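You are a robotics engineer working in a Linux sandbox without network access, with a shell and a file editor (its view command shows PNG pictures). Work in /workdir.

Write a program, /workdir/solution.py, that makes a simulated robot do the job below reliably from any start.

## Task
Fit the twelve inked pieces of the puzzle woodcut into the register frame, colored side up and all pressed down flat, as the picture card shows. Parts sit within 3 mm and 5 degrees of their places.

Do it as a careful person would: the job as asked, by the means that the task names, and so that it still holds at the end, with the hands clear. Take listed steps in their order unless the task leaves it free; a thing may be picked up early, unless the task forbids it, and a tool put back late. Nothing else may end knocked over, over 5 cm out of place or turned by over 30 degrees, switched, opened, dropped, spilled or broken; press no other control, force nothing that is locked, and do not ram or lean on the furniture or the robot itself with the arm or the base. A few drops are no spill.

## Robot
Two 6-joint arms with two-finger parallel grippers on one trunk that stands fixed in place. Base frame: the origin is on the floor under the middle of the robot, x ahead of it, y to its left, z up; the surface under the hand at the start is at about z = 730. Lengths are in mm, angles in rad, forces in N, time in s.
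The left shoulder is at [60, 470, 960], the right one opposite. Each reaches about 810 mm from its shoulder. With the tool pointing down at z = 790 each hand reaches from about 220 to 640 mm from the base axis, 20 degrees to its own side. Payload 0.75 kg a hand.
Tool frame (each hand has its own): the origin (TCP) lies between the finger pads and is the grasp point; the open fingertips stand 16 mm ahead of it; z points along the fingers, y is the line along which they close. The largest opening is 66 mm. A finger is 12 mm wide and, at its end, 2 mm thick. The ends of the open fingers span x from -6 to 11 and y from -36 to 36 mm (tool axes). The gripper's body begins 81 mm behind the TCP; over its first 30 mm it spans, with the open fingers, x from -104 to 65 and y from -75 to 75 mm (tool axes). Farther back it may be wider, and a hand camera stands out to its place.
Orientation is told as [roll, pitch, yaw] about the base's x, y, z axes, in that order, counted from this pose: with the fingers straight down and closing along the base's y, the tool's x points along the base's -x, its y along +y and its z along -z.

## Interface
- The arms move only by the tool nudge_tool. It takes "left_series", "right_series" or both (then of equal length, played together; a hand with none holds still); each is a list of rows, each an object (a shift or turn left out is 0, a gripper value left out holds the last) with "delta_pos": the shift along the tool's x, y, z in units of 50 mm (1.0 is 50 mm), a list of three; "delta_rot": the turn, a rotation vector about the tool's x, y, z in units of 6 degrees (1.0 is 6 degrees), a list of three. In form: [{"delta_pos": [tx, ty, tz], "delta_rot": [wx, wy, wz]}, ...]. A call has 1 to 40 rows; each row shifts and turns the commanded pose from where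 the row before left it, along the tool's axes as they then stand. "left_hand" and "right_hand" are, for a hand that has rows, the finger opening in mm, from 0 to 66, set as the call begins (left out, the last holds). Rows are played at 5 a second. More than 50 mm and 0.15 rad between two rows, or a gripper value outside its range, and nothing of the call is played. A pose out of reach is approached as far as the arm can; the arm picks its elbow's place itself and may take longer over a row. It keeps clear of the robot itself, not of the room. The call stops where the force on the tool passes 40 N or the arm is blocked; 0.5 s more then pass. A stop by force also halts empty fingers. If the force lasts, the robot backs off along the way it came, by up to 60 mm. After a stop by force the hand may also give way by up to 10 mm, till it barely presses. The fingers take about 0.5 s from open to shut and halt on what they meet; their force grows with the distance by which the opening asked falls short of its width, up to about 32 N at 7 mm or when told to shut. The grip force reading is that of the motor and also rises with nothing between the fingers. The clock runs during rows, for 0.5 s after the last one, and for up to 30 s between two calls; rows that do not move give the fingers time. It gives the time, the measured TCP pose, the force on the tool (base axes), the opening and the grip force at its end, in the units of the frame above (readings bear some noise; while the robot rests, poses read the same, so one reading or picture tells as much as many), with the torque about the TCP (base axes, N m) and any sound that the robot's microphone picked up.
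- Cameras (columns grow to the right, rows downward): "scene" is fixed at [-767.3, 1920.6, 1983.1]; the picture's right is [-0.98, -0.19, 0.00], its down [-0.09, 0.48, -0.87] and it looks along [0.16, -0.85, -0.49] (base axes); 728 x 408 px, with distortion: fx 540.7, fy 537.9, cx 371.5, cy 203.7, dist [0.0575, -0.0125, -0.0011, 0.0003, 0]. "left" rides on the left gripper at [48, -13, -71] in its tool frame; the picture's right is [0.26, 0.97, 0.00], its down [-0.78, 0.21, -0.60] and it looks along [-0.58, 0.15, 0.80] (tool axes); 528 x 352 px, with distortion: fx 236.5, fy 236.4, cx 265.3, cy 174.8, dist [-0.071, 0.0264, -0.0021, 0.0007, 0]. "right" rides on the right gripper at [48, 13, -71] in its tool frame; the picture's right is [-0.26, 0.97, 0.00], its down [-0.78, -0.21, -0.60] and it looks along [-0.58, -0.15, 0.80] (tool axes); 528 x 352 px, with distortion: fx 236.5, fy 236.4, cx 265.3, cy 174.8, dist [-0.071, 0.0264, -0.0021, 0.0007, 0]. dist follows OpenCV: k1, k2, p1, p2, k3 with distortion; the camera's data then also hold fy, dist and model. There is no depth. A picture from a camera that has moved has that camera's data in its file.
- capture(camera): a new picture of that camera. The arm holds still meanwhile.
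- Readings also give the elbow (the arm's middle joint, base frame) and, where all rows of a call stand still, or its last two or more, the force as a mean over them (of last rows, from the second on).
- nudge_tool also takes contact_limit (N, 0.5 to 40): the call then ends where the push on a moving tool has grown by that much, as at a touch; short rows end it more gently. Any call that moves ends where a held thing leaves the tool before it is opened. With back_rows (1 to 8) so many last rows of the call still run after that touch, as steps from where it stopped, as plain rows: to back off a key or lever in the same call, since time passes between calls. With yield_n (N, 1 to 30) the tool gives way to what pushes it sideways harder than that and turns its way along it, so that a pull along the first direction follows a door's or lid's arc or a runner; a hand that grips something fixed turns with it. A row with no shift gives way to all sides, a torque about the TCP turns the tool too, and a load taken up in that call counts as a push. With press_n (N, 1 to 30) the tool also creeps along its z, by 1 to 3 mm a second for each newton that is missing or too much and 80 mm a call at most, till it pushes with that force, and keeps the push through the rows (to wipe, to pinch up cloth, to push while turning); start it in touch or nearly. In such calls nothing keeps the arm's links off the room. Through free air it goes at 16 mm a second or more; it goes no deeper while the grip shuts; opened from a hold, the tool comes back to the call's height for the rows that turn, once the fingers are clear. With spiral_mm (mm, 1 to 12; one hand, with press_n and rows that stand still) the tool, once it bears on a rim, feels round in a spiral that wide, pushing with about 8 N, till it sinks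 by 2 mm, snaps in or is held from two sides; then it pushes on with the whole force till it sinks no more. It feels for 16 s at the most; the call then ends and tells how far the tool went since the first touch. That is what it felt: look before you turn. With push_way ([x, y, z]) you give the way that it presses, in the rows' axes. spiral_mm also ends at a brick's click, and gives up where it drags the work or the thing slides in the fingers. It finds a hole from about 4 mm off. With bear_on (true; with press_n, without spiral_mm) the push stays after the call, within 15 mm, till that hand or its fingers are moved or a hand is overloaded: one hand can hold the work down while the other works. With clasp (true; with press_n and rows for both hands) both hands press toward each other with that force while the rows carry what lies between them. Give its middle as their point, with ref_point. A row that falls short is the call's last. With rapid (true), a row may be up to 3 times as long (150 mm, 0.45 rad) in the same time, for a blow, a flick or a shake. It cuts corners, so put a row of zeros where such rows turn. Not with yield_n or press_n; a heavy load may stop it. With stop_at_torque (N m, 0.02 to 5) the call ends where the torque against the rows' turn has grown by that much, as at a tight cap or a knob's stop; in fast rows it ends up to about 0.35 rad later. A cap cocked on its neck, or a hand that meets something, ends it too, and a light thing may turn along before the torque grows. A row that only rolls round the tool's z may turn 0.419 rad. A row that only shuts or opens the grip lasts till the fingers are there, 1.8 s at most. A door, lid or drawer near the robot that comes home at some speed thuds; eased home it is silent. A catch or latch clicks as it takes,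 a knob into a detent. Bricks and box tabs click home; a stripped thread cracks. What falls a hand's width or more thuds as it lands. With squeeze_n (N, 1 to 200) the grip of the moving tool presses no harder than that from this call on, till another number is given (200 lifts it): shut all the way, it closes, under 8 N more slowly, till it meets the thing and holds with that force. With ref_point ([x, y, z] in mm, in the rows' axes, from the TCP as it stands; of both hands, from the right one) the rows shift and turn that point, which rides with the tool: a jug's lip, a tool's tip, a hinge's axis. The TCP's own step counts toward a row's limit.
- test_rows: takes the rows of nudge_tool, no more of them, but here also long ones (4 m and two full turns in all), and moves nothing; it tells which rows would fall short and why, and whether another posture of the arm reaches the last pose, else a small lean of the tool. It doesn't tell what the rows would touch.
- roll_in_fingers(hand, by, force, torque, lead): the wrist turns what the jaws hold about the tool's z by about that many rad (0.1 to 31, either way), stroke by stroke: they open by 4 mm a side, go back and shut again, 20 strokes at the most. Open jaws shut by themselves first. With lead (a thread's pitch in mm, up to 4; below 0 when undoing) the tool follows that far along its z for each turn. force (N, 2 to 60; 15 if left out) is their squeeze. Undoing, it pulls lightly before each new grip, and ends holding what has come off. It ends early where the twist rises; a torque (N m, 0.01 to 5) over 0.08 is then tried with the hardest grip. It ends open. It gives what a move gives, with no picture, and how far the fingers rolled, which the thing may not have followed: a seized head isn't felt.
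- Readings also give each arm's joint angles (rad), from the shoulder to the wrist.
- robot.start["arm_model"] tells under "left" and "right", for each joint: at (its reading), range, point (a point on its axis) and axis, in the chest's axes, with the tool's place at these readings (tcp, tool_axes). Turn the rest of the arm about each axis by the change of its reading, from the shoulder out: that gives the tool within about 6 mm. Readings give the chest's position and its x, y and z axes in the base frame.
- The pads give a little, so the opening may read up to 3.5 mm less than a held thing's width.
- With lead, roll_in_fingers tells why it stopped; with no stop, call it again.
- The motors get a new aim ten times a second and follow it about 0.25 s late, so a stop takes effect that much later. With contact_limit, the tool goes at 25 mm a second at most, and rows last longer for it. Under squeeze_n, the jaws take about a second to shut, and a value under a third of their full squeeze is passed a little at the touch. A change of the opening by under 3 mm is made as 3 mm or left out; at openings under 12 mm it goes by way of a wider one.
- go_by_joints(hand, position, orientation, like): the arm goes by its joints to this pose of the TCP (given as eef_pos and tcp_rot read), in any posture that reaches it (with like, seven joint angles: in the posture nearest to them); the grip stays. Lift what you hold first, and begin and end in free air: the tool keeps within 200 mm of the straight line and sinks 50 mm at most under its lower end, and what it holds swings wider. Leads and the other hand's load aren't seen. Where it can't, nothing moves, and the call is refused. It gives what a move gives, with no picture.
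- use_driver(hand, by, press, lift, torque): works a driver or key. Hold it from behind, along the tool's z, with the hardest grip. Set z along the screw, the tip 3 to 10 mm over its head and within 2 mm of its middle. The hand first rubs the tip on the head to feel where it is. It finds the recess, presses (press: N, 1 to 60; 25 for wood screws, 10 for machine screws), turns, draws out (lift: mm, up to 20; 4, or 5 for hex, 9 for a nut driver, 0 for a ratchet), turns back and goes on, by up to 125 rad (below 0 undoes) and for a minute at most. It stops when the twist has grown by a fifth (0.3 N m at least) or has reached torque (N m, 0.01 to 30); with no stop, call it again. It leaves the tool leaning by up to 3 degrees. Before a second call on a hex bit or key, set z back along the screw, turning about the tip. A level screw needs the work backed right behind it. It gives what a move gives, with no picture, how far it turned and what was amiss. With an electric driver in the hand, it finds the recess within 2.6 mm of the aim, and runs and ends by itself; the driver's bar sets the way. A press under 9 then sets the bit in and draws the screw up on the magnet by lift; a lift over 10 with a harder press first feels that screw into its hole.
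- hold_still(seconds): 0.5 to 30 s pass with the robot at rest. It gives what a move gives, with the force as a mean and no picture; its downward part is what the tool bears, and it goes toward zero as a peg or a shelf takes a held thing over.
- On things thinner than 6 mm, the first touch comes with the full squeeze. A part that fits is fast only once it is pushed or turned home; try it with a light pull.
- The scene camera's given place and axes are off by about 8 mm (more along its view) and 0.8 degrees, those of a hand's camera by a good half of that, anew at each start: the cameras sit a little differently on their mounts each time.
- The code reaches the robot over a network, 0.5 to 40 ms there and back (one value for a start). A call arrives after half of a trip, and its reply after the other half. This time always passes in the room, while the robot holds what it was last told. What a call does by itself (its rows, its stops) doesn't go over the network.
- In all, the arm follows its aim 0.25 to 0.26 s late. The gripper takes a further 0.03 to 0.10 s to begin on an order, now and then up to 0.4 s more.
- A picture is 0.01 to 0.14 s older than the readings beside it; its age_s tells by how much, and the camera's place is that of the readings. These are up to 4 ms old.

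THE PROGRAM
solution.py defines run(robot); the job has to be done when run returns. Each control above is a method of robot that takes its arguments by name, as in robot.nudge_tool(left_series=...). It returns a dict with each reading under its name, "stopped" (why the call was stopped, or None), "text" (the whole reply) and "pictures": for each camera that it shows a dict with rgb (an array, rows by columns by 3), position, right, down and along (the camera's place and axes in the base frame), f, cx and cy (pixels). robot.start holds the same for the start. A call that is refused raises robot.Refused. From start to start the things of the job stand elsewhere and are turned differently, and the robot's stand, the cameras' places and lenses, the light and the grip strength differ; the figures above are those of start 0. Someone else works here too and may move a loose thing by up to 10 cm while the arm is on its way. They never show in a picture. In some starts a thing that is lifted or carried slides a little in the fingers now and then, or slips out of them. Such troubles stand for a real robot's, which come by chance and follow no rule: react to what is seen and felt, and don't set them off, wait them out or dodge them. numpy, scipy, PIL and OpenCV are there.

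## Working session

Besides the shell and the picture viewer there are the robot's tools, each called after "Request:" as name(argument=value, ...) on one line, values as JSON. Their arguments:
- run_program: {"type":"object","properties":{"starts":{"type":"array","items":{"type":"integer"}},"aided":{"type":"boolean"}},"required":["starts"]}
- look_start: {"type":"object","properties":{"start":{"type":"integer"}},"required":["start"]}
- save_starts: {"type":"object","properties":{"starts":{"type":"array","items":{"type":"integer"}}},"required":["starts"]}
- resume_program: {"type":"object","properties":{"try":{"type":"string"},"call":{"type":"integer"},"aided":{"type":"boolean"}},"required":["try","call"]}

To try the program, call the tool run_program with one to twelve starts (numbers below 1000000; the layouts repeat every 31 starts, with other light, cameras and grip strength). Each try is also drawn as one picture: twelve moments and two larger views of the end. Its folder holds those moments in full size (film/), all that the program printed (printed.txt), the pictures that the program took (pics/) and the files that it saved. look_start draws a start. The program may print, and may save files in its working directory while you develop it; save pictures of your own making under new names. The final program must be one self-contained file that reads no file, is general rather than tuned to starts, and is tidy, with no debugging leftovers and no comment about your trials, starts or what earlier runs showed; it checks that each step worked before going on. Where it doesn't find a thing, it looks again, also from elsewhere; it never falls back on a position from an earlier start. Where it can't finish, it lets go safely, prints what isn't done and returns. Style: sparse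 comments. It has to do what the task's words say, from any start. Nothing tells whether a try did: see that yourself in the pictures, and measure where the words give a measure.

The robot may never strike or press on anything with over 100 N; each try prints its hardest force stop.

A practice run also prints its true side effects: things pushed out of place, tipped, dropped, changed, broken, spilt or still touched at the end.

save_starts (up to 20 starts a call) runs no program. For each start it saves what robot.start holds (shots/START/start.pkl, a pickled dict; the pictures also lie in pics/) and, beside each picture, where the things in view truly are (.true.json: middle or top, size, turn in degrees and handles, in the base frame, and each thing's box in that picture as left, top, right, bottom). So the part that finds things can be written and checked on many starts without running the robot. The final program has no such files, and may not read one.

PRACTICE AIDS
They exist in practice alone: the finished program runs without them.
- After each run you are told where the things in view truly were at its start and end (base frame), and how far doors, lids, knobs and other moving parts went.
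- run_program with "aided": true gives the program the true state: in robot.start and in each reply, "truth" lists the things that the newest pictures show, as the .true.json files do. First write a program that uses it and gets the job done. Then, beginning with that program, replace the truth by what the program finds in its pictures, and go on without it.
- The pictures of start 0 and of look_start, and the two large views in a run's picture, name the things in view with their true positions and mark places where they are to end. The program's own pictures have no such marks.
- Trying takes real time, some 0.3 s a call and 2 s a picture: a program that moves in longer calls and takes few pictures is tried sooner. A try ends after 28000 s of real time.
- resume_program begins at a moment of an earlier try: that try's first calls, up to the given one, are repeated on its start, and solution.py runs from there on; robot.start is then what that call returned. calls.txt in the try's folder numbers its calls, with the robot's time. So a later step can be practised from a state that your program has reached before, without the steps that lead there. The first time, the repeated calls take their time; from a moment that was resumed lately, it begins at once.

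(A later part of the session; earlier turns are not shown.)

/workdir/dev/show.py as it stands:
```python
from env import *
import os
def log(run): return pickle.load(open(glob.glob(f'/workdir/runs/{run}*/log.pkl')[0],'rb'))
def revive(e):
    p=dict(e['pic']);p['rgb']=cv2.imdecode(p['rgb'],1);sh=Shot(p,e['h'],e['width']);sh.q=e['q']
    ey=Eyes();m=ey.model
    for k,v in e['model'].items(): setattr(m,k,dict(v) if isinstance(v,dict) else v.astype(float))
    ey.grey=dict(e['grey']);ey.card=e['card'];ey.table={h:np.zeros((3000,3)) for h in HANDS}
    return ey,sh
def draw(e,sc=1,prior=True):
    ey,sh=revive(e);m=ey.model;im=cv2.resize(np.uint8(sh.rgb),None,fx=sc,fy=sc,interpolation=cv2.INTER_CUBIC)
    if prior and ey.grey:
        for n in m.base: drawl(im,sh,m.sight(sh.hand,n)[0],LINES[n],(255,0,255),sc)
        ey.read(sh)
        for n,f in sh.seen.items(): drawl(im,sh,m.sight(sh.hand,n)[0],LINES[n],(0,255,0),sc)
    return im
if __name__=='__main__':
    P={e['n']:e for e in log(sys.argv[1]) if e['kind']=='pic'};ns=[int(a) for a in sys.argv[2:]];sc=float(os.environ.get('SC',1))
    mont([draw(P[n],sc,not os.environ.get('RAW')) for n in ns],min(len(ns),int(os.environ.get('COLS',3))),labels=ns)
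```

```bash
cd /workdir; cat src/a_base.py src/f_arm.py
```

```text
"""Fits the twelve pieces of the puzzle woodcut into the register frame.

The hand cameras find the frame and the pieces by their edges, and the same
pictures calibrate the arms. Lengths are in mm, angles in rad.
"""
from collections import Counter
from contextlib import suppress
from itertools import product

import cv2
import numpy as np
from scipy.ndimage import minimum_filter1d
from scipy.spatial.transform import Rotation

DEG = np.pi / 180


# ---------------------------------------------------------------- poses

def pose(rotation=np.eye(3), position=(0, 0, 0)):
    m = np.eye(4)
    m[:3, :3], m[:3, 3] = rotation, position
    return m


def shift(x=0, y=0, z=0):
    return pose(position=(x, y, z))


def turn(axis, angle):
    m = np.eye(4)
    i, j = (axis + 1) % 3, (axis + 2) % 3
    m[i, i] = m[j, j] = np.cos(angle)
    m[j, i] = np.sin(angle)
    m[i, j] = -m[j, i]
    return m


def flat(x, y, yaw, z=0):
    return shift(x, y, z) @ turn(2, yaw)


def inverse(m):
    return pose(m[:3, :3].T, -m[:3, :3].T @ m[:3, 3])


def apply(m, points):
    return points @ m[:3, :3].T + m[:3, 3]


def motion(v):
    return pose(cv2.Rodrigues(np.array(v[3:], float))[0], v[:3])


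def twist(m):
    return np.r_[m[:3, 3], Rotation.from_matrix(m[:3, :3]).as_rotvec()]


def adjoint(m):
    a = np.zeros((6, 6))
    a[:3, :3] = a[3:, 3:] = m[:3, :3]
    a[:3, 3:] = np.cross(m[:3, 3], m[:3, :3].T).T
    return a


def yaw_of(m):
    return np.arctan2(m[1, 0], m[0, 0])


def tilt_of(m):
    return np.arccos(np.clip(m[2, 2], -1, 1))


def wrap(angle):
    return (angle + np.pi) % (2 * np.pi) - np.pi


def angle_between(a, b):
    return np.arctan2(a[0] * b[1] - a[1] * b[0], a[0] * b[0] + a[1] * b[1])


def spread(xy, z, tilt, yaw):
    return np.diag(np.square([xy, xy, z, tilt * DEG, tilt * DEG, yaw * DEG]))


# ---------------------------------------------------------------- outlines

def normals(outline):
    """Outward unit normals of a counter-clockwise outline's edges."""
    t = np.roll(outline, -1, 0) - outline
    return np.c_[t[:, 1], -t[:, 0]] / np.linalg.norm(t, axis=1)[:, None]


def grown(outline, by):
    n = normals(outline)
    m = np.roll(n, 1, 0)
    return outline + by * (n + m) / (1 + (n * m).sum(1))[:, None]


def distance(outline, points):
    """Signed distance of points from an outline, negative inside."""
    t = np.roll(outline, -1, 0) - outline
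    d = points[..., None, :2] - outline
    s = np.clip((d * t).sum(-1) / (t * t).sum(-1), 0, 1)
    gap = np.sqrt(np.square(d - s[..., None] * t).sum(-1).min(-1))
    spans = (d[..., 1] < 0) != (d[..., 1] < t[:, 1])
    left = (t[:, 0] * d[..., 1] - t[:, 1] * d[..., 0]) * t[:, 1] > 0
    return np.where((spans & left).sum(-1) % 2, -gap, gap)


def rim(outline, step):
    return np.concatenate([
        np.linspace(a, b, int(np.linalg.norm(b - a) / step) + 1, endpoint=False)
        for a, b in zip(outline, np.roll(outline, -1, 0))])


def grid(xs, ys):
    return np.stack(np.meshgrid(xs, ys), -1)


def lifted(points, z):
    return np.concatenate([points, np.full(points.shape[:-1] + (1,), float(z))], -1)


def rectangle(a, b):
    return np.array([[-a, -b], [a, -b], [a, b], [-a, b]], float)


# ---------------------------------------------------------------- the puzzle

TABLE = 730.0
THICK = 18.0
RAIL = 17.8
FLOOR = 9.0
INNER = rectangle(90.4, 67.9)
OUTER = rectangle(110.0, 87.5)

# The block as the picture card shows it: x to the right, y up, 180 x 135.
DRAWING = {
    'grey': [(0, 0), (56, 0), (52, 20), (32, 34), (0, 38)],
    'blue': [(56, 0), (130, 0), (124, 24), (102, 18), (80, 24), (52, 20)],
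    'teal': [(130, 0), (180, 0), (180, 50), (138, 50), (124, 24)],
    'green': [(0, 38), (32, 34), (52, 20), (80, 24), (68, 50), (50, 66), (18, 66), (0, 72)],
    'brown': [(80, 24), (102, 18), (124, 24), (138, 50), (68, 50)],
    'yellow': [(126, 50), (180, 50), (180, 80), (170, 93), (153, 99), (136, 93), (126, 80)],
    'white': [(84, 50), (126, 50), (126, 104), (102, 114), (84, 88)],
    'pink': [(50, 66), (68, 50), (84, 50), (84, 88), (68, 104), (46, 110)],
    'red': [(18, 66), (50, 66), (46, 110), (34, 122), (22, 110)],
    'black': [(0, 72), (18, 66), (22, 110), (34, 122), (34, 135), (0, 135)],
    'purple': [(34, 135), (34, 122), (46, 110), (68, 104), (84, 88), (102, 114), (108, 135)],
    'orange': [(108, 135), (102, 114), (126, 104), (126, 80), (136, 93), (153, 99), (170, 93),
               (180, 80), (180, 135)],
}
OUTLINE, HOME = {}, {}
for _name, _corners in DRAWING.items():
    _cut = grown(np.array(_corners, float), -0.4)
    _middle = (_cut.min(0) + _cut.max(0)) / 2
    OUTLINE[_name], HOME[_name] = _cut - _middle, _middle - (90, 67.5)
PIECES = list(DRAWING)


def borders(name):
    """For each neighbour, outward normal times length of the shared border."""
    points = rim(np.array(DRAWING[name], float), 1)
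    steps, out = np.roll(points, -1, 0) - points, normals(points)
    facing = {n: distance(np.array(DRAWING[n], float), points + steps / 2 + out) < 0 for n in PIECES if n != name}
    return {n: np.linalg.norm(steps[f], axis=1) @ out[f] for n, f in facing.items() if f.sum() > 3}


BORDERS = {n: borders(n) for n in PIECES}


# ---------------------------------------------------------------- the arms

HANDS = ('left', 'right')
SIDE = {'left': 1, 'right': -1}
SHOULDER = {h: np.array([60.0, 470.0 * SIDE[h], 960.0]) for h in HANDS}
SIGNS = {'left': np.array([-1, 1, 1, -1, 1, -1]), 'right': np.ones(6)}
AXES = (2, 1, 1, 2, 1, 2)
LINKS = ((0, 0, 0), (60, 0, 300), (0, 0, 300), (0, 0, 0), (0, 0, 0), (0, 0, 199.8))
LOWEST = np.array([-3.054, -1.815, 0.035, -3.054, -1.833, -3.054])
HIGHEST = np.array([3.054, 1.222, 3.107, 3.054, 2.199, 3.054])
DOWN = pose(np.diag([-1.0, 1.0, -1.0]))


def forward(hand, q, with_axes=False):
    m = pose(position=SHOULDER[hand])
    screws = []
    for axis, link, angle, sign in zip(AXES, LINKS, q, SIGNS[hand]):
        if with_axes:
            screws.append(sign * np.r_[np.cross(m[:3, 3], m[:3, axis]), m[:3, axis]])
        m = m @ turn(axis, sign * angle) @ shift(*link)
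    return (m, np.array(screws).T) if with_axes else m


def backward(hand, m):
    """Joint angles for a tool pose (or a stack of them), elbow up; NaN out of reach."""
    w = m[..., :3, 3] - m[..., :3, 2] * LINKS[5][2] - SHOULDER[hand]
    upper, fore, crook = np.hypot(60, 300), 300, np.arctan2(60, 300)
    c = ((w * w).sum(-1) - upper ** 2 - fore ** 2) / (2 * upper * fore)
    bend = np.arccos(np.where(np.abs(c) <= 1, c, np.nan))
    q1 = np.arctan2(w[..., 1], w[..., 0])
    q2 = (np.arctan2(np.hypot(w[..., 0], w[..., 1]), w[..., 2]) - crook
          - np.arctan2(fore * np.sin(bend), upper + fore * np.cos(bend)))
    q3 = bend + crook
    c1, s1, c2, s2 = np.cos(q1), np.sin(q1), np.cos(q2 + q3), np.sin(q2 + q3)
    forearm = np.stack([np.stack([c1 * c2, s1 * c2, -s2], -1),
                        np.stack([-s1, c1, 0 * c1], -1),
                        np.stack([c1 * s2, s1 * s2, c2], -1)], -2)
    r = forearm @ m[..., :3, :3]
    wrist = (np.arctan2(r[..., 1, 2], r[..., 0, 2]), np.arccos(np.clip(r[..., 2, 2], -1, 1)),
             np.arctan2(r[..., 2, 1], -r[..., 2, 0]))
    return np.stack((q1, q2, q3) + wrist, -1) * SIGNS[hand]


# ---------------------------------------------------------------- moving

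class Trouble(Exception):
    """A step did not work out."""


FRICTION = np.array([2.2, 16.3, 6.2, 2.4, 3.0, 2.6]) / 1000
SCATTER = np.array([1.0, 2.0, 3.0, 2.0, 3.0, 2.5]) / 1000
SLIGHT = 2e-4
FOLD = np.array([0, -0.55, 1, 0, -0.3, 0])
STILL = {'delta_pos': [0, 0, 0]}
DOWNWARD = np.array([0, 0, -1.0])


def sag(hand, q):
    tool, screws = forward(hand, q, True)
    rise = (screws[:3].T + np.cross(screws[3:].T, apply(tool, np.array([0, 0, -110]))))[:, 2] / 1000
    elbow = 0.06 * np.cos(q[1]) + 0.3 * np.sin(q[1])
    return (np.array([0, 3.1 + 31.5 * elbow, 2, 0, 0, 0]) - np.array([0, 21.8, 24, 60, 46, 0]) * rise) / 1000


def loading(hand, q):
    """The shoulder's friction grows with its load."""
    return np.array([1, max(0.1 + 38.3 * sag(hand, q)[1], 0.4), 1, 1, 1, 1])


class Arm:
    """Drives one arm, leading each joint by its sag and friction, which it learns as it goes."""

    def __init__(self, robot, hand, model):
        self.robot, self.hand, self.model = robot, hand, model
        self.lead = np.c_[np.zeros(6), FRICTION]
        self.doubt = np.array([np.diag([2e-3, 0.15 * f + 5e-4]) ** 2 for f in FRICTION])
        self.note(robot.start)
        self.aim, self.lost, self.opening = self.read, False, 66.0
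        picture = robot.start['pictures'][hand]
        u, _, v = np.linalg.svd(np.c_[picture['right'], picture['down'], picture['along']])
        model.mount[hand] = inverse(self.read) @ pose(u @ v, picture['position'])

    def note(self, reply):
        rotation = Rotation.from_euler('xyz', reply[self.hand + '_tcp_rot']).as_matrix()
        self.read = pose(rotation, reply[self.hand + '_eef_pos']) @ DOWN
        self.width = reply[self.hand + '_grip_width']
        self.q = backward(self.hand, self.read)
        self.model.follow(self.hand, self.q)

    def tool(self):
        return self.model.tool(self.hand)

    def reaches(self, tool):
        q = self.model.joints_for(self.hand, tool)
        return np.all((q > LOWEST) & (q < HIGHEST))

    def joints(self, tool):
        if not self.reaches(tool):
            raise Trouble('out of reach')
        return self.model.joints_for(self.hand, tool)

    def shoot(self):
        shot = Shot(self.robot.capture(camera=self.hand)['pictures'][self.hand], self.hand, self.width)
        shot.q = self.q
        return shot

    def reset(self, q):
        """Goes to a posture by joints, which also makes the commanded pose known."""
        aim = forward(self.hand, q - sag(self.hand, q))
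        angles = Rotation.from_matrix((aim @ DOWN)[:3, :3]).as_euler('xyz')
        self.note(self.robot.go_by_joints(hand=self.hand, position=aim[:3, 3].tolist(), orientation=angles.tolist(),
                                          like=np.insert(q, 2, 0).tolist()))
        self.aim, self.lost = aim, False

    def regain(self):
        """A stop leaves the commanded pose unknown: lifts the hand clear and sets it anew."""
        self.aim = forward(self.hand, self.q - sag(self.hand, self.q))
        self.send(self.rows_to(shift(z=40) @ self.aim))
        self.reset(self.q)

    def send(self, rows):
        for i in range(0, len(rows), 40):
            reply = self.robot.nudge_tool(**{self.hand + '_series': rows[i:i + 40], self.hand + '_hand': self.opening})
            self.note(reply)
            self.lost |= bool(reply['stopped']) or 'out of reach' in reply['text']
            if reply['stopped']:
                raise Trouble(reply['stopped'])

    def grip(self, opening):
        self.opening = float(opening)
        self.send([STILL] * 3)

    def rows_to(self, aim):
        """Rows are given in steps of 0.1 mm and 0.01 degrees, as the robot takes them."""
        step, rows = twist(inverse(self.aim) @ aim), []
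        for left in range(int(max(np.linalg.norm(step[:3]) / 45, np.linalg.norm(step[3:]) / 0.14)) + 1, 0, -1):
            step = twist(inverse(self.aim) @ aim) / left
            move, angles = step[:3].round(1), (step[3:] / DEG).round(2)
            self.aim = self.aim @ motion(np.r_[move, angles * DEG])
            rows.append({'delta_pos': (move / 50).tolist(), 'delta_rot': (angles / 6).tolist()})
        return rows

    def play(self, path, free=True):
        """Follows a path of postures. Only moves in free air teach it anything."""
        hand, start, last, way, rows = self.hand, self.q, self.q, np.zeros(6), []
        offset, friction = self.lead.T
        urge = np.tanh(np.ptp(np.r_[[start], path], axis=0) / SCATTER)
        for q in path:
            moves = np.abs(q - last) > SLIGHT
            way = np.where(moves, np.sign(q - last), way)
            stops = [] if rows else [(last, 0.8)]
            last = np.where(moves, q, last)
            for posture, share in stops + [(last, 1)]:
                command = posture - sag(hand, posture) - offset + share * way * urge * friction * loading(hand, posture)
                rows += self.rows_to(forward(hand, np.clip(command, LOWEST + 0.003, HIGHEST - 0.003)))
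        self.send(rows + [STILL])
        if free and not self.lost:
            way *= (np.abs(last - start) > 3 * SCATTER) * loading(hand, last)
            self.learn(self.q - last, way, np.abs(last - start).max())

    def learn(self, error, way, moved):
        for j in range(6):
            self.doubt[j, 0, 0] += 2e-4 ** 2 + 1e-3 ** 2 * min(moved, 1)
            if way[j]:
                rate, noise = np.array([1, -way[j]]), 1.5 * SCATTER[j] * (1 + min(moved / 0.4, 1))
                gain = self.doubt[j] @ rate / (rate @ self.doubt[j] @ rate + noise ** 2)
                self.lead[j] += gain * np.clip(error[j], -3 * noise, 3 * noise)
                self.doubt[j] -= np.outer(gain, rate @ self.doubt[j])

    def relax(self):
        self.play([self.q], False)

    def slide(self, tool, free=True, step=12.0):
        """Moves in a straight line."""
        here = self.tool()
        way = twist(inverse(here) @ tool)
        count = int(max(np.linalg.norm(way[:3]) / step, np.linalg.norm(way[3:]) / 0.1)) + 2
        shares = np.sin(np.arange(1, count + 1) / count * np.pi / 2)
        self.play([self.joints(here @ motion(s * way)) for s in shares], free)
        if self.lost:
            raise Trouble('out of reach')

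    def push(self, tool, way, slack, most=4.0, step=12.0):
        """Slides to a pose, and leans farther along `way` while the hand stays short. Gives whether it got there."""
        more = 0
        for _ in range(3):
            self.slide(shift(*more * way) @ tool, False, step)
            short = -self.error(tool) @ way
            if short < slack or more == most:
                break
            more = min(more + short, most)
            if not self.reaches(shift(*more * way) @ tool):
                break
        return short < slack

    def rise(self, by):
        self.slide(self.raised(by))

    def raised(self, by):
        """The tool's pose so much higher, drawn toward the shoulder if it has to be."""
        here = self.tool()
        back = (SHOULDER[self.hand] - here[:3, 3]) * (1, 1, 0)
        for share in (0, 0.01, 0.02, 0.04):
            tool = shift(*(share * back)) @ shift(z=by) @ here
            if np.isfinite(self.model.joints_for(self.hand, tool)).all():
                break
        return tool

    def error(self, tool):
        """Offset of the fingertips from where that pose has them."""
        return apply(self.tool(), TIP) - apply(tool, TIP)

    def travel(self, tool, room, points, height, opening):
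        """Goes to a pose by joints, with these points of the tool that high over the table and clear of the card."""
        hand, model = self.hand, self.model

        def lowest(m):
            return apply(m, points)[:, 2].min() - TABLE

        if self.lost:
            self.regain()
        if lowest(self.tool()) < height - 8:
            self.rise(height - lowest(self.tool()))
        start, goal = self.q, self.joints(tool)
        first, last = lowest(self.tool()), lowest(tool)
        span = np.linalg.norm(tool[:3, 3] - self.tool()[:3, 3])
        count = int(max(span / 26, np.abs(goal - start).max() / 0.1)) + 3
        for fold in (0, 0.15, -0.15, 0.3, -0.3, 0.5, -0.5, 0.75, 1.0):
            path, gaps = [], []
            for share in (1 - np.cos(np.arange(1, count + 1) / count * np.pi)) / 2:
                bow = np.sin(share * np.pi)
                q = start + share * (goal - start) + fold * bow * FOLD
                level = max(first + share * (last - first), min(first, last) + min(span / 8, 10) * bow)
                for _ in range(4):
                    m = model.tool(hand, q)
                    lack = max(level - lowest(m), (TABLE + 45 - apply(m, BODY)[:, 2].min()) - 30 * (1 - bow))
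                    q[1] -= lack / np.linalg.norm((m[:3, 3] - SHOULDER[hand])[:2])
                path.append(q)
                gaps.append(room.leeway(apply(model.tool(hand, q), np.r_[points, BODY])).min())
            if min(gaps) > min(20, gaps[0] - 5, gaps[-1] - 5) and min(q[2] for q in path) > 0.35:
                break
        else:
            raise Trouble('there is no clear way')
        self.opening = float(opening)
        self.play(path[:-1] + [goal])
        if self.lost:
            self.reset(goal)
```

```bash
cd /workdir; cat src/c_model.py src/e_plan.py; cat dev/hook.py dev/build.sh dev/fin.sh dev/ed.py
```

```text
# ---------------------------------------------------------------- what is known

BODIES = ['frame'] + PIECES
ARM_SPREAD = np.r_[np.array([1, 0.5, 0.5, 2.5, 1.8, 2.8]) * DEG, [3] * 3, [0.3 * DEG] * 3, [4] * 3, [0.4 * DEG] * 3]
WOBBLE = spread(0.35, 0.35, 0.1, 0.1)


class Model:
    """Kalman filter over the arms' errors and the poses of frame and pieces.

    An arm has joint offsets, a shoulder offset, a camera mount error and a small
    wobble that changes with posture. A body's origin is the middle of its foot.
    """

    def __init__(self):
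        self.arm = {h: 24 * i for i, h in enumerate(HANDS)}
        self.slot = {n: slice(48 + 6 * i, 54 + 6 * i) for i, n in enumerate(BODIES)}
        self.x = np.zeros(48 + 6 * len(BODIES))
        self.cov = np.zeros((len(self.x),) * 2)
        for i in self.arm.values():
            self.cov[i:i + 18, i:i + 18] = np.diag(ARM_SPREAD ** 2)
            self.cov[i + 18:i + 24, i + 18:i + 24] = WOBBLE
        self.q, self.mount, self.base, self.holder = {}, {}, {}, {}

    def follow(self, hand, q):
        if hand in self.q:
            moved = np.abs(q - self.q[hand]).max()
            keep = np.exp(-moved / 0.5) * (0.85 if moved > 0 else 1)
            w = slice(self.arm[hand] + 18, self.arm[hand] + 24)
            self.x[w] *= keep
            self.cov[w] *= keep
            self.cov[:, w] *= keep
            self.cov[w, w] += (1 - keep ** 2) * WOBBLE
        self.q[hand] = q

    def _errors(self, hand):
        x = self.x[self.arm[hand]:self.arm[hand] + 24]
        shoulder = pose(position=SHOULDER[hand])
        return x[:6], shoulder @ motion(x[6:12]) @ inverse(shoulder), motion(x[12:18]), motion(x[18:])

    def tool(self, hand, q=None):
        offsets, shoulder, _, wobble = self._errors(hand)
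        return shoulder @ forward(hand, (self.q[hand] if q is None else q) + offsets) @ wobble

    def joints_for(self, hand, tool):
        offsets, shoulder, _, wobble = self._errors(hand)
        return backward(hand, inverse(shoulder) @ tool @ inverse(wobble)) - offsets

    def lens(self, hand):
        return self.mount[hand] @ self._errors(hand)[2]

    def camera(self, hand):
        return self.tool(hand) @ self.lens(hand)

    def where(self, name):
        local = self.base[name] @ motion(self.x[self.slot[name]])
        return self.tool(self.holder[name]) @ local if name in self.holder else local

    def _tool_rate(self, hand):
        """World twist of the tool per unit of each state."""
        i = self.arm[hand]
        rate = np.zeros((6, len(self.x)))
        rate[:, i:i + 6] = forward(hand, self.q[hand] + self.x[i:i + 6], True)[1]
        rate[:, i + 6:i + 12] = adjoint(pose(position=SHOULDER[hand]))
        rate[:, i + 18:i + 24] = adjoint(self.tool(hand))
        return rate

    def sight(self, hand, name):
        """A body's (or the tool's) pose in the camera, and its own-axes rate per state."""
        i, camera = self.arm[hand], self.camera(hand)
        body = self.tool(hand) if name == 'tool' else self.where(name)
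        rate = np.zeros((6, len(self.x)))
        rate[:, i + 12:i + 18] = -adjoint(camera)
        if name != 'tool' and self.holder.get(name) != hand:
            rate -= self._tool_rate(hand)
        rate = adjoint(inverse(body)) @ rate
        if name != 'tool':
            rate[:, self.slot[name]] = np.eye(6)
        return inverse(camera) @ body, rate

    def doubt(self, hand, world):
        """Covariance of the camera's pose, in the axes of a pose in the world."""
        i = self.arm[hand]
        rate = self._tool_rate(hand)
        rate[:, i + 12:i + 18] = adjoint(self.camera(hand))
        rate = adjoint(inverse(world)) @ rate
        return rate @ self.cov @ rate.T

    def reopen(self):
        """Widens the belief again, so that the same pictures can be read from a better guess."""
        for i in self.arm.values():
            self.cov[i:i + 12, i:i + 12] += np.diag(ARM_SPREAD[:12] ** 2) / 25
        for name in self.base:
            self.loosen(name, spread(2, 0, 0, 1))

    def put(self, name, where, cov, held=False):
        """Sets a body's pose anew: in the world or, if it stays held, on the tool."""
        s = self.slot[name]
        if not held:
            self.holder.pop(name, None)
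        self.base[name] = where
        self.x[s] = self.cov[s] = self.cov[:, s] = 0
        self.cov[s, s] = cov

    def forget(self, name):
        self.put(name, None, 0)
        del self.base[name]

    def loosen(self, name, cov):
        self.cov[self.slot[name], self.slot[name]] += cov

    def rest(self, name, z):
        """Takes it as known that the piece lies level, with its foot at that height."""
        where, rows = self.where(name), self.slot[name].start + np.array([2, 3, 4])
        off = twist(inverse(where) @ flat(*where[:2, 3], yaw_of(where), z))[2:5]
        gain = self.cov[:, rows] @ np.linalg.inv(self.cov[np.ix_(rows, rows)] + spread(0, 0.1, 0.1, 0)[2:5, 2:5])
        self.x += gain @ off
        self.cov -= gain @ self.cov[rows]

    def hand_over(self, name, hand):
        """From now on the piece moves with that hand (None: with the table)."""
        s, world = self.slot[name], self.where(name)
        carrier = hand or self.holder[name]
        change = np.eye(len(self.x))
        change[s] += (-1 if hand else 1) * adjoint(inverse(world)) @ self._tool_rate(carrier)
        self.cov = change @ self.cov @ change.T
        self.x[s] = 0
        self.base[name] = inverse(self.tool(hand)) @ world if hand else world
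        if hand:
            self.holder[name] = hand
        else:
            del self.holder[name]

    def learn(self, shot, edges, fitted):
        """Iterated update from the edges of bodies, which were fitted at these poses in the camera."""
        start = self.x.copy()
        for again in (False, True, True):
            weight, pull = np.zeros_like(self.cov), np.zeros_like(self.x)
            for name in edges:
                seen, rate = self.sight(shot.hand, name)
                h, g = edges[name].equations(shot, seen, anchor=None if again else fitted[name])
                weight += rate.T @ h @ rate
                pull += rate.T @ g
            cov = np.linalg.solve(np.eye(len(start)) + self.cov @ weight, self.cov)
            self.x = start + cov @ (pull + weight @ (self.x - start))
        self.cov = (cov + cov.T) / 2


# ---------------------------------------------------------------- grasps and room

HOVER = 32.0
TRUNK = 168.0
LEANS = np.arange(-36, 45, 4) * DEG
BODY = np.array([(-104, 28, -98), (-104, -28, -98), (-104, 28, -150), (-104, -28, -150), (64, 26, -66),
                 (64, -26, -66), (28, 75, -81), (28, -75, -81), (-28, 75, -81), (-28, -75, -81),
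                 (28, 60, -45), (28, -60, -45), (-28, 55, -50), (-28, -55, -50),
                 (35, 35, -200), (35, -35, -200), (-35, 35, -200), (-35, -35, -200)], float)
FINGER_SKIN = np.array([(-1.5, 0, 15.5), (9, 0, 15.5), (-1.5, 2, 15.5), (9, 2, 15.5), (-5, 1, 6), (-4, 6, 6),
                        (11, 6, 6), (-9, 2, -5), (-7, 10, -5), (13, 10, -5)], float)


def finger_points(opening):
    points = FINGER_SKIN + np.multiply.outer(opening, (0, 0.5, 0))[..., None, :]
    return np.concatenate([points, points * (1, -1, 1)], -2)


def placed_points(poses, points):
    return points @ np.swapaxes(poses[..., :3, :3], -1, -2) + poses[..., None, :3, 3]


def pinches(name):
    """Ways to pinch a piece by its sides: (cost, pose of the fingertips' middle, width)."""
    outline = OUTLINE[name]
    points, centre = rim(outline, 0.4), FACE[name].mean(0)[:2]
    sides = np.arctan2(*normals(outline).T[::-1]) - np.pi / 2
    options = []
    for angle in np.unique(np.round(np.r_[sides, np.arange(0, np.pi, 6 * DEG)] % np.pi, 2)):
        x, y = apply(turn(2, -angle), lifted(points - centre, 0))[:, :2].T

        def rate(middle):
            strip = np.abs(x - middle) <= 5
            if not strip.any():
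                return np.inf, 0, 0
            cost, touch, flats = 0, [], 0
            for side in (1, -1):
                xs, ys = x[strip] - middle, side * y[strip]
                top = xs[ys > ys.max() - 0.15]
                outer = ys[np.abs(xs - xs[ys.argmax()]) > 2.5]
                slope = np.arctan((ys.max() - outer.max()) / 2.5) if len(outer) else 1.0
                if np.ptp(top) >= 5:
                    flats += 1
                elif np.abs(top).max() < 4.2:
                    cost += 0.7 + (slope / (35 * DEG)) ** 2
                else:
                    cost += 0.3 + (slope / (11 * DEG)) ** 2
                touch.append((top.min(), top.max()))
            apart = max(0, touch[0][0] - touch[1][1], touch[1][0] - touch[0][1])
            width = np.ptp(y[strip])
            cost += (apart / max(width, 1) / 0.25) ** 2 + (flats == 0)
            return cost, (y[strip].max() + y[strip].min()) / 2, width

        middles = np.arange(-30, 31, 1.5)
        rated = np.array([rate(m) for m in middles])
        for i in range(1, len(middles) - 1):
            cost = rated[i - 1:i + 2, 0].max() + (middles[i] / 14) ** 2
            if cost < 8 and 14 < rated[i, 2] and rated[i - 1:i + 2, 2].max() < 56:
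                options.append((cost + max(0, rated[i, 2] - 50) / 10, angle, middles[i], rated[i, 1], rated[i, 2]))
    kept = []
    for o in sorted(options):
        if all(abs(wrap(2 * (o[1] - k[1]))) > 16 * DEG or abs(o[2] - k[2]) > 7 for k in kept):
            kept.append(o)
    return [(cost, flat(*centre, angle) @ shift(middle, y, THICK), width) for cost, angle, middle, y, width in kept]


class Grasps:
    """All grasps of a piece: tool poses in its axes. The tool leans only about the line of closing."""

    def __init__(self, name):
        rows = []
        for cost, middle, width in pinches(name):
            for flip in (0, np.pi):
                for lean in LEANS:
                    depth = 6.0 - 2.5 * abs(np.sin(lean))
                    tool = middle @ shift(z=-depth) @ turn(2, flip) @ turn(1, -lean) @ DOWN @ shift(*-TIP)
                    # A positive lean lowers the camera and flattens its view.
                    awkward = (lean / (20 * DEG)) ** 2 if lean > 0 else (lean / (36 * DEG)) ** 2
                    rows.append((cost + awkward, tool, width))
        self.cost, self.tool, self.width = map(np.array, zip(*rows))
        self.opening = np.minimum(self.width + 14, 66)


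def stances():
    """Tool poses whose shut fingertips touch the origin, and how awkward they are."""
    for yaw in np.arange(0, 360, 15) * DEG:
        for lean in np.arange(-48, 33, 4) * DEG:
            tip = TIP + (5.2 * np.sign(lean), 0, 0)
            yield (lean / (30 * DEG)) ** 2, turn(2, yaw) @ turn(1, -lean) @ DOWN @ shift(*-tip)


STANCE_COST, STANCES = map(np.array, zip(*stances()))
SHUT = np.linspace([(-1.3, 1.5, 15.4), (8.9, 1.5, 15.4)], [(-10, 7.5, -10), (14, 11.5, -10)], 18).reshape(-1, 3)
SHUT = placed_points(STANCES, np.r_[SHUT, SHUT * (1, -1, 1)])
BITES, STANDOFF = (7.0, 12.0), 4.5


def strain(q):
    """How uneasy postures are: 0 at ease, infinite out of range."""
    q = np.nan_to_num(q, nan=9.0)
    room = np.minimum(q - LOWEST, HIGHEST - q)
    cost = (np.maximum(0, 0.95 - q[..., 2]) / 0.25) ** 2 + (np.maximum(0, 0.15 - room[..., 1]) / 0.09) ** 2
    cost += (np.maximum(0, 0.3 - room[..., 5]) / 0.15) ** 2 + (np.maximum(0, 0.6 - q[..., 4]) / 0.25) ** 2
    fine = (room.min(-1) > 0.02) & (room[..., 5] > 0.1) & (q[..., 2] > 0.48) & (q[..., 4] > 0.25)
    return np.where(fine & (np.abs(q[..., 3]) < 1.6), cost, np.inf)


class Room:
    """Heights of what stands on the table, and the card."""

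    CORNER, CELL = np.array([100, -700]), 1.0

    def __init__(self, eyes, without=None, margin=2):
        model, self.card = eyes.model, eyes.card
        self.heights = np.full((1500, 850), TABLE, np.float32)
        frame = model.where('frame')
        if self.card is None:
            self.card = frame @ shift(y=160)
        self._raise(frame, OUTER, TABLE + RAIL)
        self._raise(frame, INNER, TABLE + FLOOR)
        others = [n for n in PIECES if n in model.base and n != without and n not in model.holder]
        for top, n in sorted((apply(model.where(n), LINES[n][:, 0])[:, 2].max(), n) for n in others):
            self._raise(model.where(n), OUTLINE[n], top)
        self.heights = cv2.dilate(self.heights, cv2.getStructuringElement(cv2.MORPH_ELLIPSE, (2 * margin + 1,) * 2))

    def _raise(self, where, outline, height):
        corners = (apply(where, lifted(outline, THICK / 2))[:, :2] - self.CORNER) / self.CELL
        cv2.fillPoly(self.heights, [np.int32(corners * 16)], float(height), shift=4)

    def above(self, points):
        cell = np.round((points[..., :2] - self.CORNER) / self.CELL).astype(int)
        rows, columns = self.heights.shape
        return points[..., 2] - self.heights[cell[..., 1].clip(0, rows - 1), cell[..., 0].clip(0, columns - 1)]

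    def leeway(self, points):
        """How far points keep from the card and from the robot's trunk."""
        p = apply(inverse(self.card @ CARD_SLOPE), points)
        card = np.maximum(np.maximum(p[..., 2], np.abs(p[..., 0]) - 220), p[..., 1] - 315)
        return np.minimum(card, np.where(points[..., 2] > TABLE + 50, points[..., 0] - TRUNK, np.inf))

    def hand_cost(self, tools, opening):
        """Cost of how near the hand comes to the card, the trunk and the table."""
        body = placed_points(tools, BODY)
        gap = np.minimum(self.leeway(body).min(-1), body[..., 2].min(-1) - TABLE - 22)
        gap = np.minimum(gap, self.leeway(placed_points(tools, finger_points(opening))).min(-1) + 6)
        return np.where(gap > 10, (np.maximum(0, 25 - gap) / 12) ** 2, np.inf)

    def finger_cost(self, tools, width, opening):
        gap = np.minimum(*[self.above(placed_points(tools, finger_points(w))).min(-1) for w in (width, opening)])
        return np.where(gap > 0.5, 0.0, np.inf)


def reach_cost(model, room, hand, tools, opening):
    low, high = (strain(model.joints_for(hand, shift(z=z) @ tools)) for z in (-2, HOVER + 12))
    return np.maximum(low, high) + room.hand_cost(tools, opening)


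# ---- development hooks (not in the final file)
import pickle, time, traceback, copy
np.set_printoptions(precision=1, suppress=True, linewidth=170, sign=" ")
LOG = []; TRUTH = {}; DEV = dict(pics=0, calls=0, clock=0)
class Tap:
    def __init__(s, r): s.r = r; s.start = r.start; s.Refused = r.Refused
    def __getattr__(s, k):
        f = getattr(s.r, k)
        def g(**a):
            out = f(**a); DEV['calls'] += 1
            DEV['clock'] = out.get('clock', DEV['clock'])
            DEV['truth'] = {t['name'].split()[0]: t for t in out.get('truth') or []}
            if k == 'capture': DEV['pic'] = out['pictures'][a['camera']]; DEV['pics'] += 1; TRUTH.update(DEV['truth'])
            else:
                DEV['reply'] = {x: y for x, y in out.items() if x not in ('truth', 'pictures')}
                if out['stopped'] or 'reach' in out['text']: say('!!', out['stopped'], [l for l in out['text'].split('\n') if 'reach' in l])
            return out
        return g
def say(*a):
    with open('notes.txt', 'a') as f: print(f"[{DEV['calls']} p{DEV['pics']} {DEV['clock']:.0f}s]", *a, file=f)
def wrap_method(cls, name, after=None, before=None):
    f = getattr(cls, name)
    def g(self, *a, **k):
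        pre = before(self, *a, **k) if before else None
        out = f(self, *a, **k)
        if after: after(self, out, pre, *a, **k)
        return out
    setattr(cls, name, g)
def six(m): return np.r_[m[:3, 3], twist(m)[3:] / DEG]
def _shot(arm, shot, pre):
    p = dict(DEV['pic']); p['rgb'] = cv2.imencode('.png', p['rgb'], [cv2.IMWRITE_PNG_COMPRESSION, 1])[1]
    m = arm.model
    LOG.append(dict(kind='pic', n=DEV['pics'], call=DEV['calls'], h=arm.hand, pic=p, q=arm.q, width=arm.width, truth=DEV['truth'],
                    model=dict(x=m.x.copy(), cov=m.cov.astype(np.float32), q=dict(m.q), base=dict(m.base), holder=dict(m.holder), mount=m.mount),
                    grey=dict(DEV['job'].eyes.grey), card=DEV['job'].eyes.card))
wrap_method(Arm, 'shoot', _shot)
def _play(arm, out, pre, path, free=True):
    LOG.append(dict(kind='play', call=DEV['calls'], h=arm.hand, start=pre[0], lead=pre[1], path=np.array(path), free=free, aim=arm.aim, q=arm.q, s=DEV['reply']))
wrap_method(Arm, 'play', _play, lambda arm, *a, **k: (arm.q, arm.lead.copy()))
wrap_method(Arm, 'slide', lambda arm, out, pre, tool, free=True, *a, **k: say('    slide', '' if free else 'C', 'by', apply(tool, TIP) - pre, 'err', arm.error(tool), 'F', DEV['reply'][arm.hand + '_ft_force']), lambda arm, *a, **k: apply(arm.tool(), TIP))
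wrap_method(Arm, 'travel', lambda arm, out, pre, tool, *a: say('    travel', arm.hand, 'err', arm.error(tool), 'q', arm.q.round(2).tolist()))
wrap_method(Arm, 'grip', lambda arm, out, pre, o: say('    grip', round(o, 1), '->', arm.width, DEV['reply'][arm.hand + '_grip_force']))
def _look(job, shot, pre):
    LOG[-1]['after'] = {n: job.model.where(n) for n in job.model.base}
    say('  look', shot.hand, 'seen', ' '.join(shot.seen), '| missed', {n: round(float(v), 2) for n, v in shot.missed.items()})
wrap_method(Job, 'look', _look)
def tr(n):
    t = DEV['truth'].get(n)
    return '' if not t else f"true {np.array(t['centre'])} yaw {t['yaw']} tilt {t.get('tilt')}"
def at(job, n):
    if n not in job.model.base: return 'unknown'
    return f"off {six(job.offset(n))}" if job.on_frame(n) else f"at {six(job.model.where(n))}"
wrap_method(Job, 'check_hold', lambda job, out, pre, name: say('  hold', name, 'change', six(inverse(pre) @ job.model.where(name)), at(job, name), tr(name)), lambda job, name: job.model.where(name))
for _k in ('refit', 'find_tipped'): wrap_method(Eyes, _k, lambda e, out, pre, shot, name, *a, _k=_k: say('  ' + _k, name, out))
wrap_method(Job, 'enter', lambda job, out, pre, name, way, slope, move: say('  IN' if out else '  OUT', name, 'way', round(np.arctan2(way[1], way[0]) / DEG) if slope else 'flat', move, 'room', pre, at(job, name), 'foot', round(job.foot_height(name), 1)), lambda job, name, *a: round(float(job.room_for(name)), 1))
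def _plan(job, out, pre, name, *a):
    if out is None: return say('PLAN', name, None)
    h, g, st = out[:3]; G = job.grasps[name]
    say('PLAN', name, h, 'g', g, 'cost', G.cost[g].round(1), 'w', G.width[g].round(1), 'lean', round(LEANS[g % len(LEANS)] / DEG), at(job, name), 'stage', None if st is None else st[:2, 3])
wrap_method(Job, 'plan', _plan)
wrap_method(Job, 'release', lambda job, out, pre, name, *a: say('  RELEASED', name, at(job, name), 'unsure' * (name in job.unsure), tr(name), *[f'TIPPED {n} {t["tilt"]}' for n, t in DEV['truth'].items() if n in PIECES and t.get('tilt', 0) > 2]))
wrap_method(Job, 'spot', lambda job, out, pre, shot, name, *a: say('  SPOT', name, out, at(job, name), tr(name)))
wrap_method(Job, 'check_place', lambda job, out, pre, name: say('  place' if out else '  MOVED', name, at(job, name), tr(name)))
wrap_method(Job, 'locate', lambda job, out, pre, name: say('  located', name, at(job, name), tr(name)))
wrap_method(Job, 'press', None, lambda job, name: say('PRESS', name, at(job, name)))
wrap_method(Job, 'shove', lambda job, out, pre, name, hand, tool, p, o, move: say('  shoved', name, 'by', job.model.where(name)[:3, 3] - pre if name in job.model.base else None, at(job, name), 'unsure' * (name in job.unsure), *[f'TIPPED {n} {t["tilt"]}' for n, t in DEV['truth'].items() if n in PIECES and t.get('tilt', 0) > 2]),
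            lambda job, name, hand, tool, p, o, move: (say('SHOVE', name, hand, move, at(job, name)), job.model.where(name)[:3, 3])[1])
wrap_method(Job, 'way_home', lambda job, out, pre, name, goal, stay: say('  way_home', name, at(job, name), 'goal', goal, 'by', out and out[0]))
def _guard(f):
    def g(self, *a, **k):
        try: return f(self, *a, **k)
        except Trouble: raise
        except Exception:
            say('EXCEPTION', traceback.format_exc()); raise
    return g
for _k in ('handle', 'press', 'centre', 'work', 'recover'): setattr(Job, _k, _guard(getattr(Job, _k)))
wrap_method(Job, 'put_aside', None, lambda job, name: say('ASIDE', name))
wrap_method(Job, 'survey', lambda job, *a: say('SURVEY: missing', [n for n in BODIES if n not in job.model.base]))
Trouble.__init__ = lambda s, m: (Exception.__init__(s, m), say('TROUBLE', m))[0]
_init = Job.__init__
def _job_init(self, robot): DEV['job'] = self; _init(self, robot)
Job.__init__ = _job_init
_run = run
def run(robot):
    t0 = time.process_time()
    try:
        _run(Tap(robot))
    except Exception:
        print(traceback.format_exc()[-700:]); say(traceback.format_exc())
    job = DEV['job']
    if 'frame' in job.model.base:
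        for n in PIECES:
            if n in job.model.base: say('end', n, at(job, n))
    ev = [l.split('] ')[1].split()[0] for l in open('notes.txt') if '] ' in l and l.startswith('[')]
    print({k: v for k, v in Counter(ev).items() if k.isupper()}, 'inside', sum(map(job.inside, PIECES)))
    print('clock', DEV['clock'], 'calls', DEV['calls'], 'pics', DEV['pics'], 'cpu', round(time.process_time() - t0))
    pickle.dump(LOG, open('log.pkl', 'wb'))
#!/bin/bash
# usage: build.sh [final | extra hook files...]
cd /workdir
if [ "$1" = final ]; then cat src/*.py > solution.py; else cat src/*.py dev/hook.py "$@" > solution.py; fi
python -m py_compile solution.py && wc -l solution.py; rm -rf __pycache__
#!/bin/bash
for d in /workdir/runs/$1*; do echo -n "$(basename $d) "; grep -E "^\[.*\] end" $d/notes.txt | sed -E 's/.*end //; s/off//; s/\[/ /; s/\]//' | awk '{r=sqrt($2*$2+$3*$3); if(r>m){m=r;n=$1}; y=$7<0?-$7:$7; if(y>w)w=y; if($4>z)z=$4} END {printf "max off %.1f %s yaw %.1f z %.1f\n", m,n,w,z}'; done
def sub(path, old, new, n=1):
    path='/workdir/'+path; s=open(path).read(); assert s.count(old)>=1, (path, old); open(path,'w').write(s.replace(old,new) if n==0 else s.replace(old,new,n))
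def between(path, a, b, new):
    path='/workdir/'+path; s=open(path).read(); i=s.index(a); j=s.index(b,i) if b else len(s); open(path,'w').write(s[:i]+new+s[j:])
A,BE,BF,C,D,E,F,G,H=['src/'+n+'.py' for n in 'a_base b_edges b_find c_model d_eyes e_plan f_arm g_job h_job'.split()];K='dev/hook.py'
```

```bash
cd /workdir; cp -r src /tmp/src_v4; cat dev/x_res.py; cat dev/n.sh dev/ev.sh; grep -n "PRESS" runs/023_start15/notes.txt | head -20; cat dev/t_seq.py
```

```text
def run(robot):
    def show(k):
        r = robot.capture(camera='right')
        print(k, [(t['name'][:5], t['centre'], t['yaw'], t.get('tilt')) for t in r['truth'] if t['name'][:4] in ('blue', 'brow')], r.get('right_eef_pos'), r.get('right_grip_width'))
    show('packed')
    robot.nudge_tool(right_series=[STILL] * 3, right_hand=41.8); show('open')
#!/bin/bash
# n.sh RUN call0 call1 [grep -v pattern]
awk -v a=$2 -v b=$3 '{c=substr($1,2)+0; if(c>=a&&c<=b)print}' /workdir/runs/$1*/notes.txt | grep -vE "${4:-^$}" | sed -E 's/ +/ /g; s/\[ /[/g; s/ \]/]/g; s/-0\. /0 /g; s/\. / /g; s/ [0-9]+s\]/]/; s/ \| missed \{\}//' | cut -c1-170
#!/bin/bash
# ev.sh RUN [pattern]
grep -E "${2:-TROUBLE|ASIDE|SPOT|MOVED|SHOVE|shoved|OUT|TIPPED|EXCEPTION|!!|SURVEY|Error|located}" /workdir/runs/$1*/notes.txt -h | sed -E 's/ +/ /g; s/\[ /[/g; s/ \]/]/g; s/-0\. /0 /g; s/\. / /g; s/ [0-9]+s\]/]/; s/ tilt None//' | cut -c1-170
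448:[375 p121 614s] PRESS grey off [-0.5 -0.6  0.1  0.   0.  -0.2]
455:[383 p122 635s] PRESS blue off [-0.9 -0.6  0.   0.   0.   0.2]
461:[389 p123 643s] PRESS teal off [ 0.6 -0.4 -0.   0.   0.   0.1]
467:[395 p124 652s] PRESS green off [ 0.1 -0.2  0.   0.   0.   0.3]
473:[401 p125 660s] PRESS brown off [ 0.2  0.2  0.   0.   0.  -0.3]
479:[407 p126 668s] PRESS orange off [ 0.7  0.6  0.   0.   0.   0. ]
485:[413 p127 676s] PRESS yellow off [ 0.7  0.3  0.   0.   0.  -0.2]
491:[419 p128 684s] PRESS purple off [ 0.4  0.6  0.1  0.   0.   0.1]
497:[425 p129 693s] PRESS black off [-0.6  0.4  0.   0.   0.   0.1]
503:[431 p130 701s] PRESS white off [ 1.2  0.9  0.   0.   0.  -0.3]
509:[437 p131 710s] PRESS red off [-0.7 -0.4  0.1  0.   0.   0.3]
515:[443 p132 718s] PRESS pink off [-0.5  0.7  0.1  0.   0.   1.9]
from show import *
run,a,b=sys.argv[1],int(sys.argv[2]),int(sys.argv[3])
print('     ',' '.join(f'{n:>10s}' for n in PIECES))
for e in log(run):
    if e['kind']=='pic' and a<=e['n']<=b and 'after' in e:
        W=e['after'];print(f"{e['n']:4d} ",' '.join('%5.1f%5.1f'%tuple((inverse(W['frame']@shift(*HOME[n],FLOOR))@W[n])[:2,3]) for n in PIECES))
```

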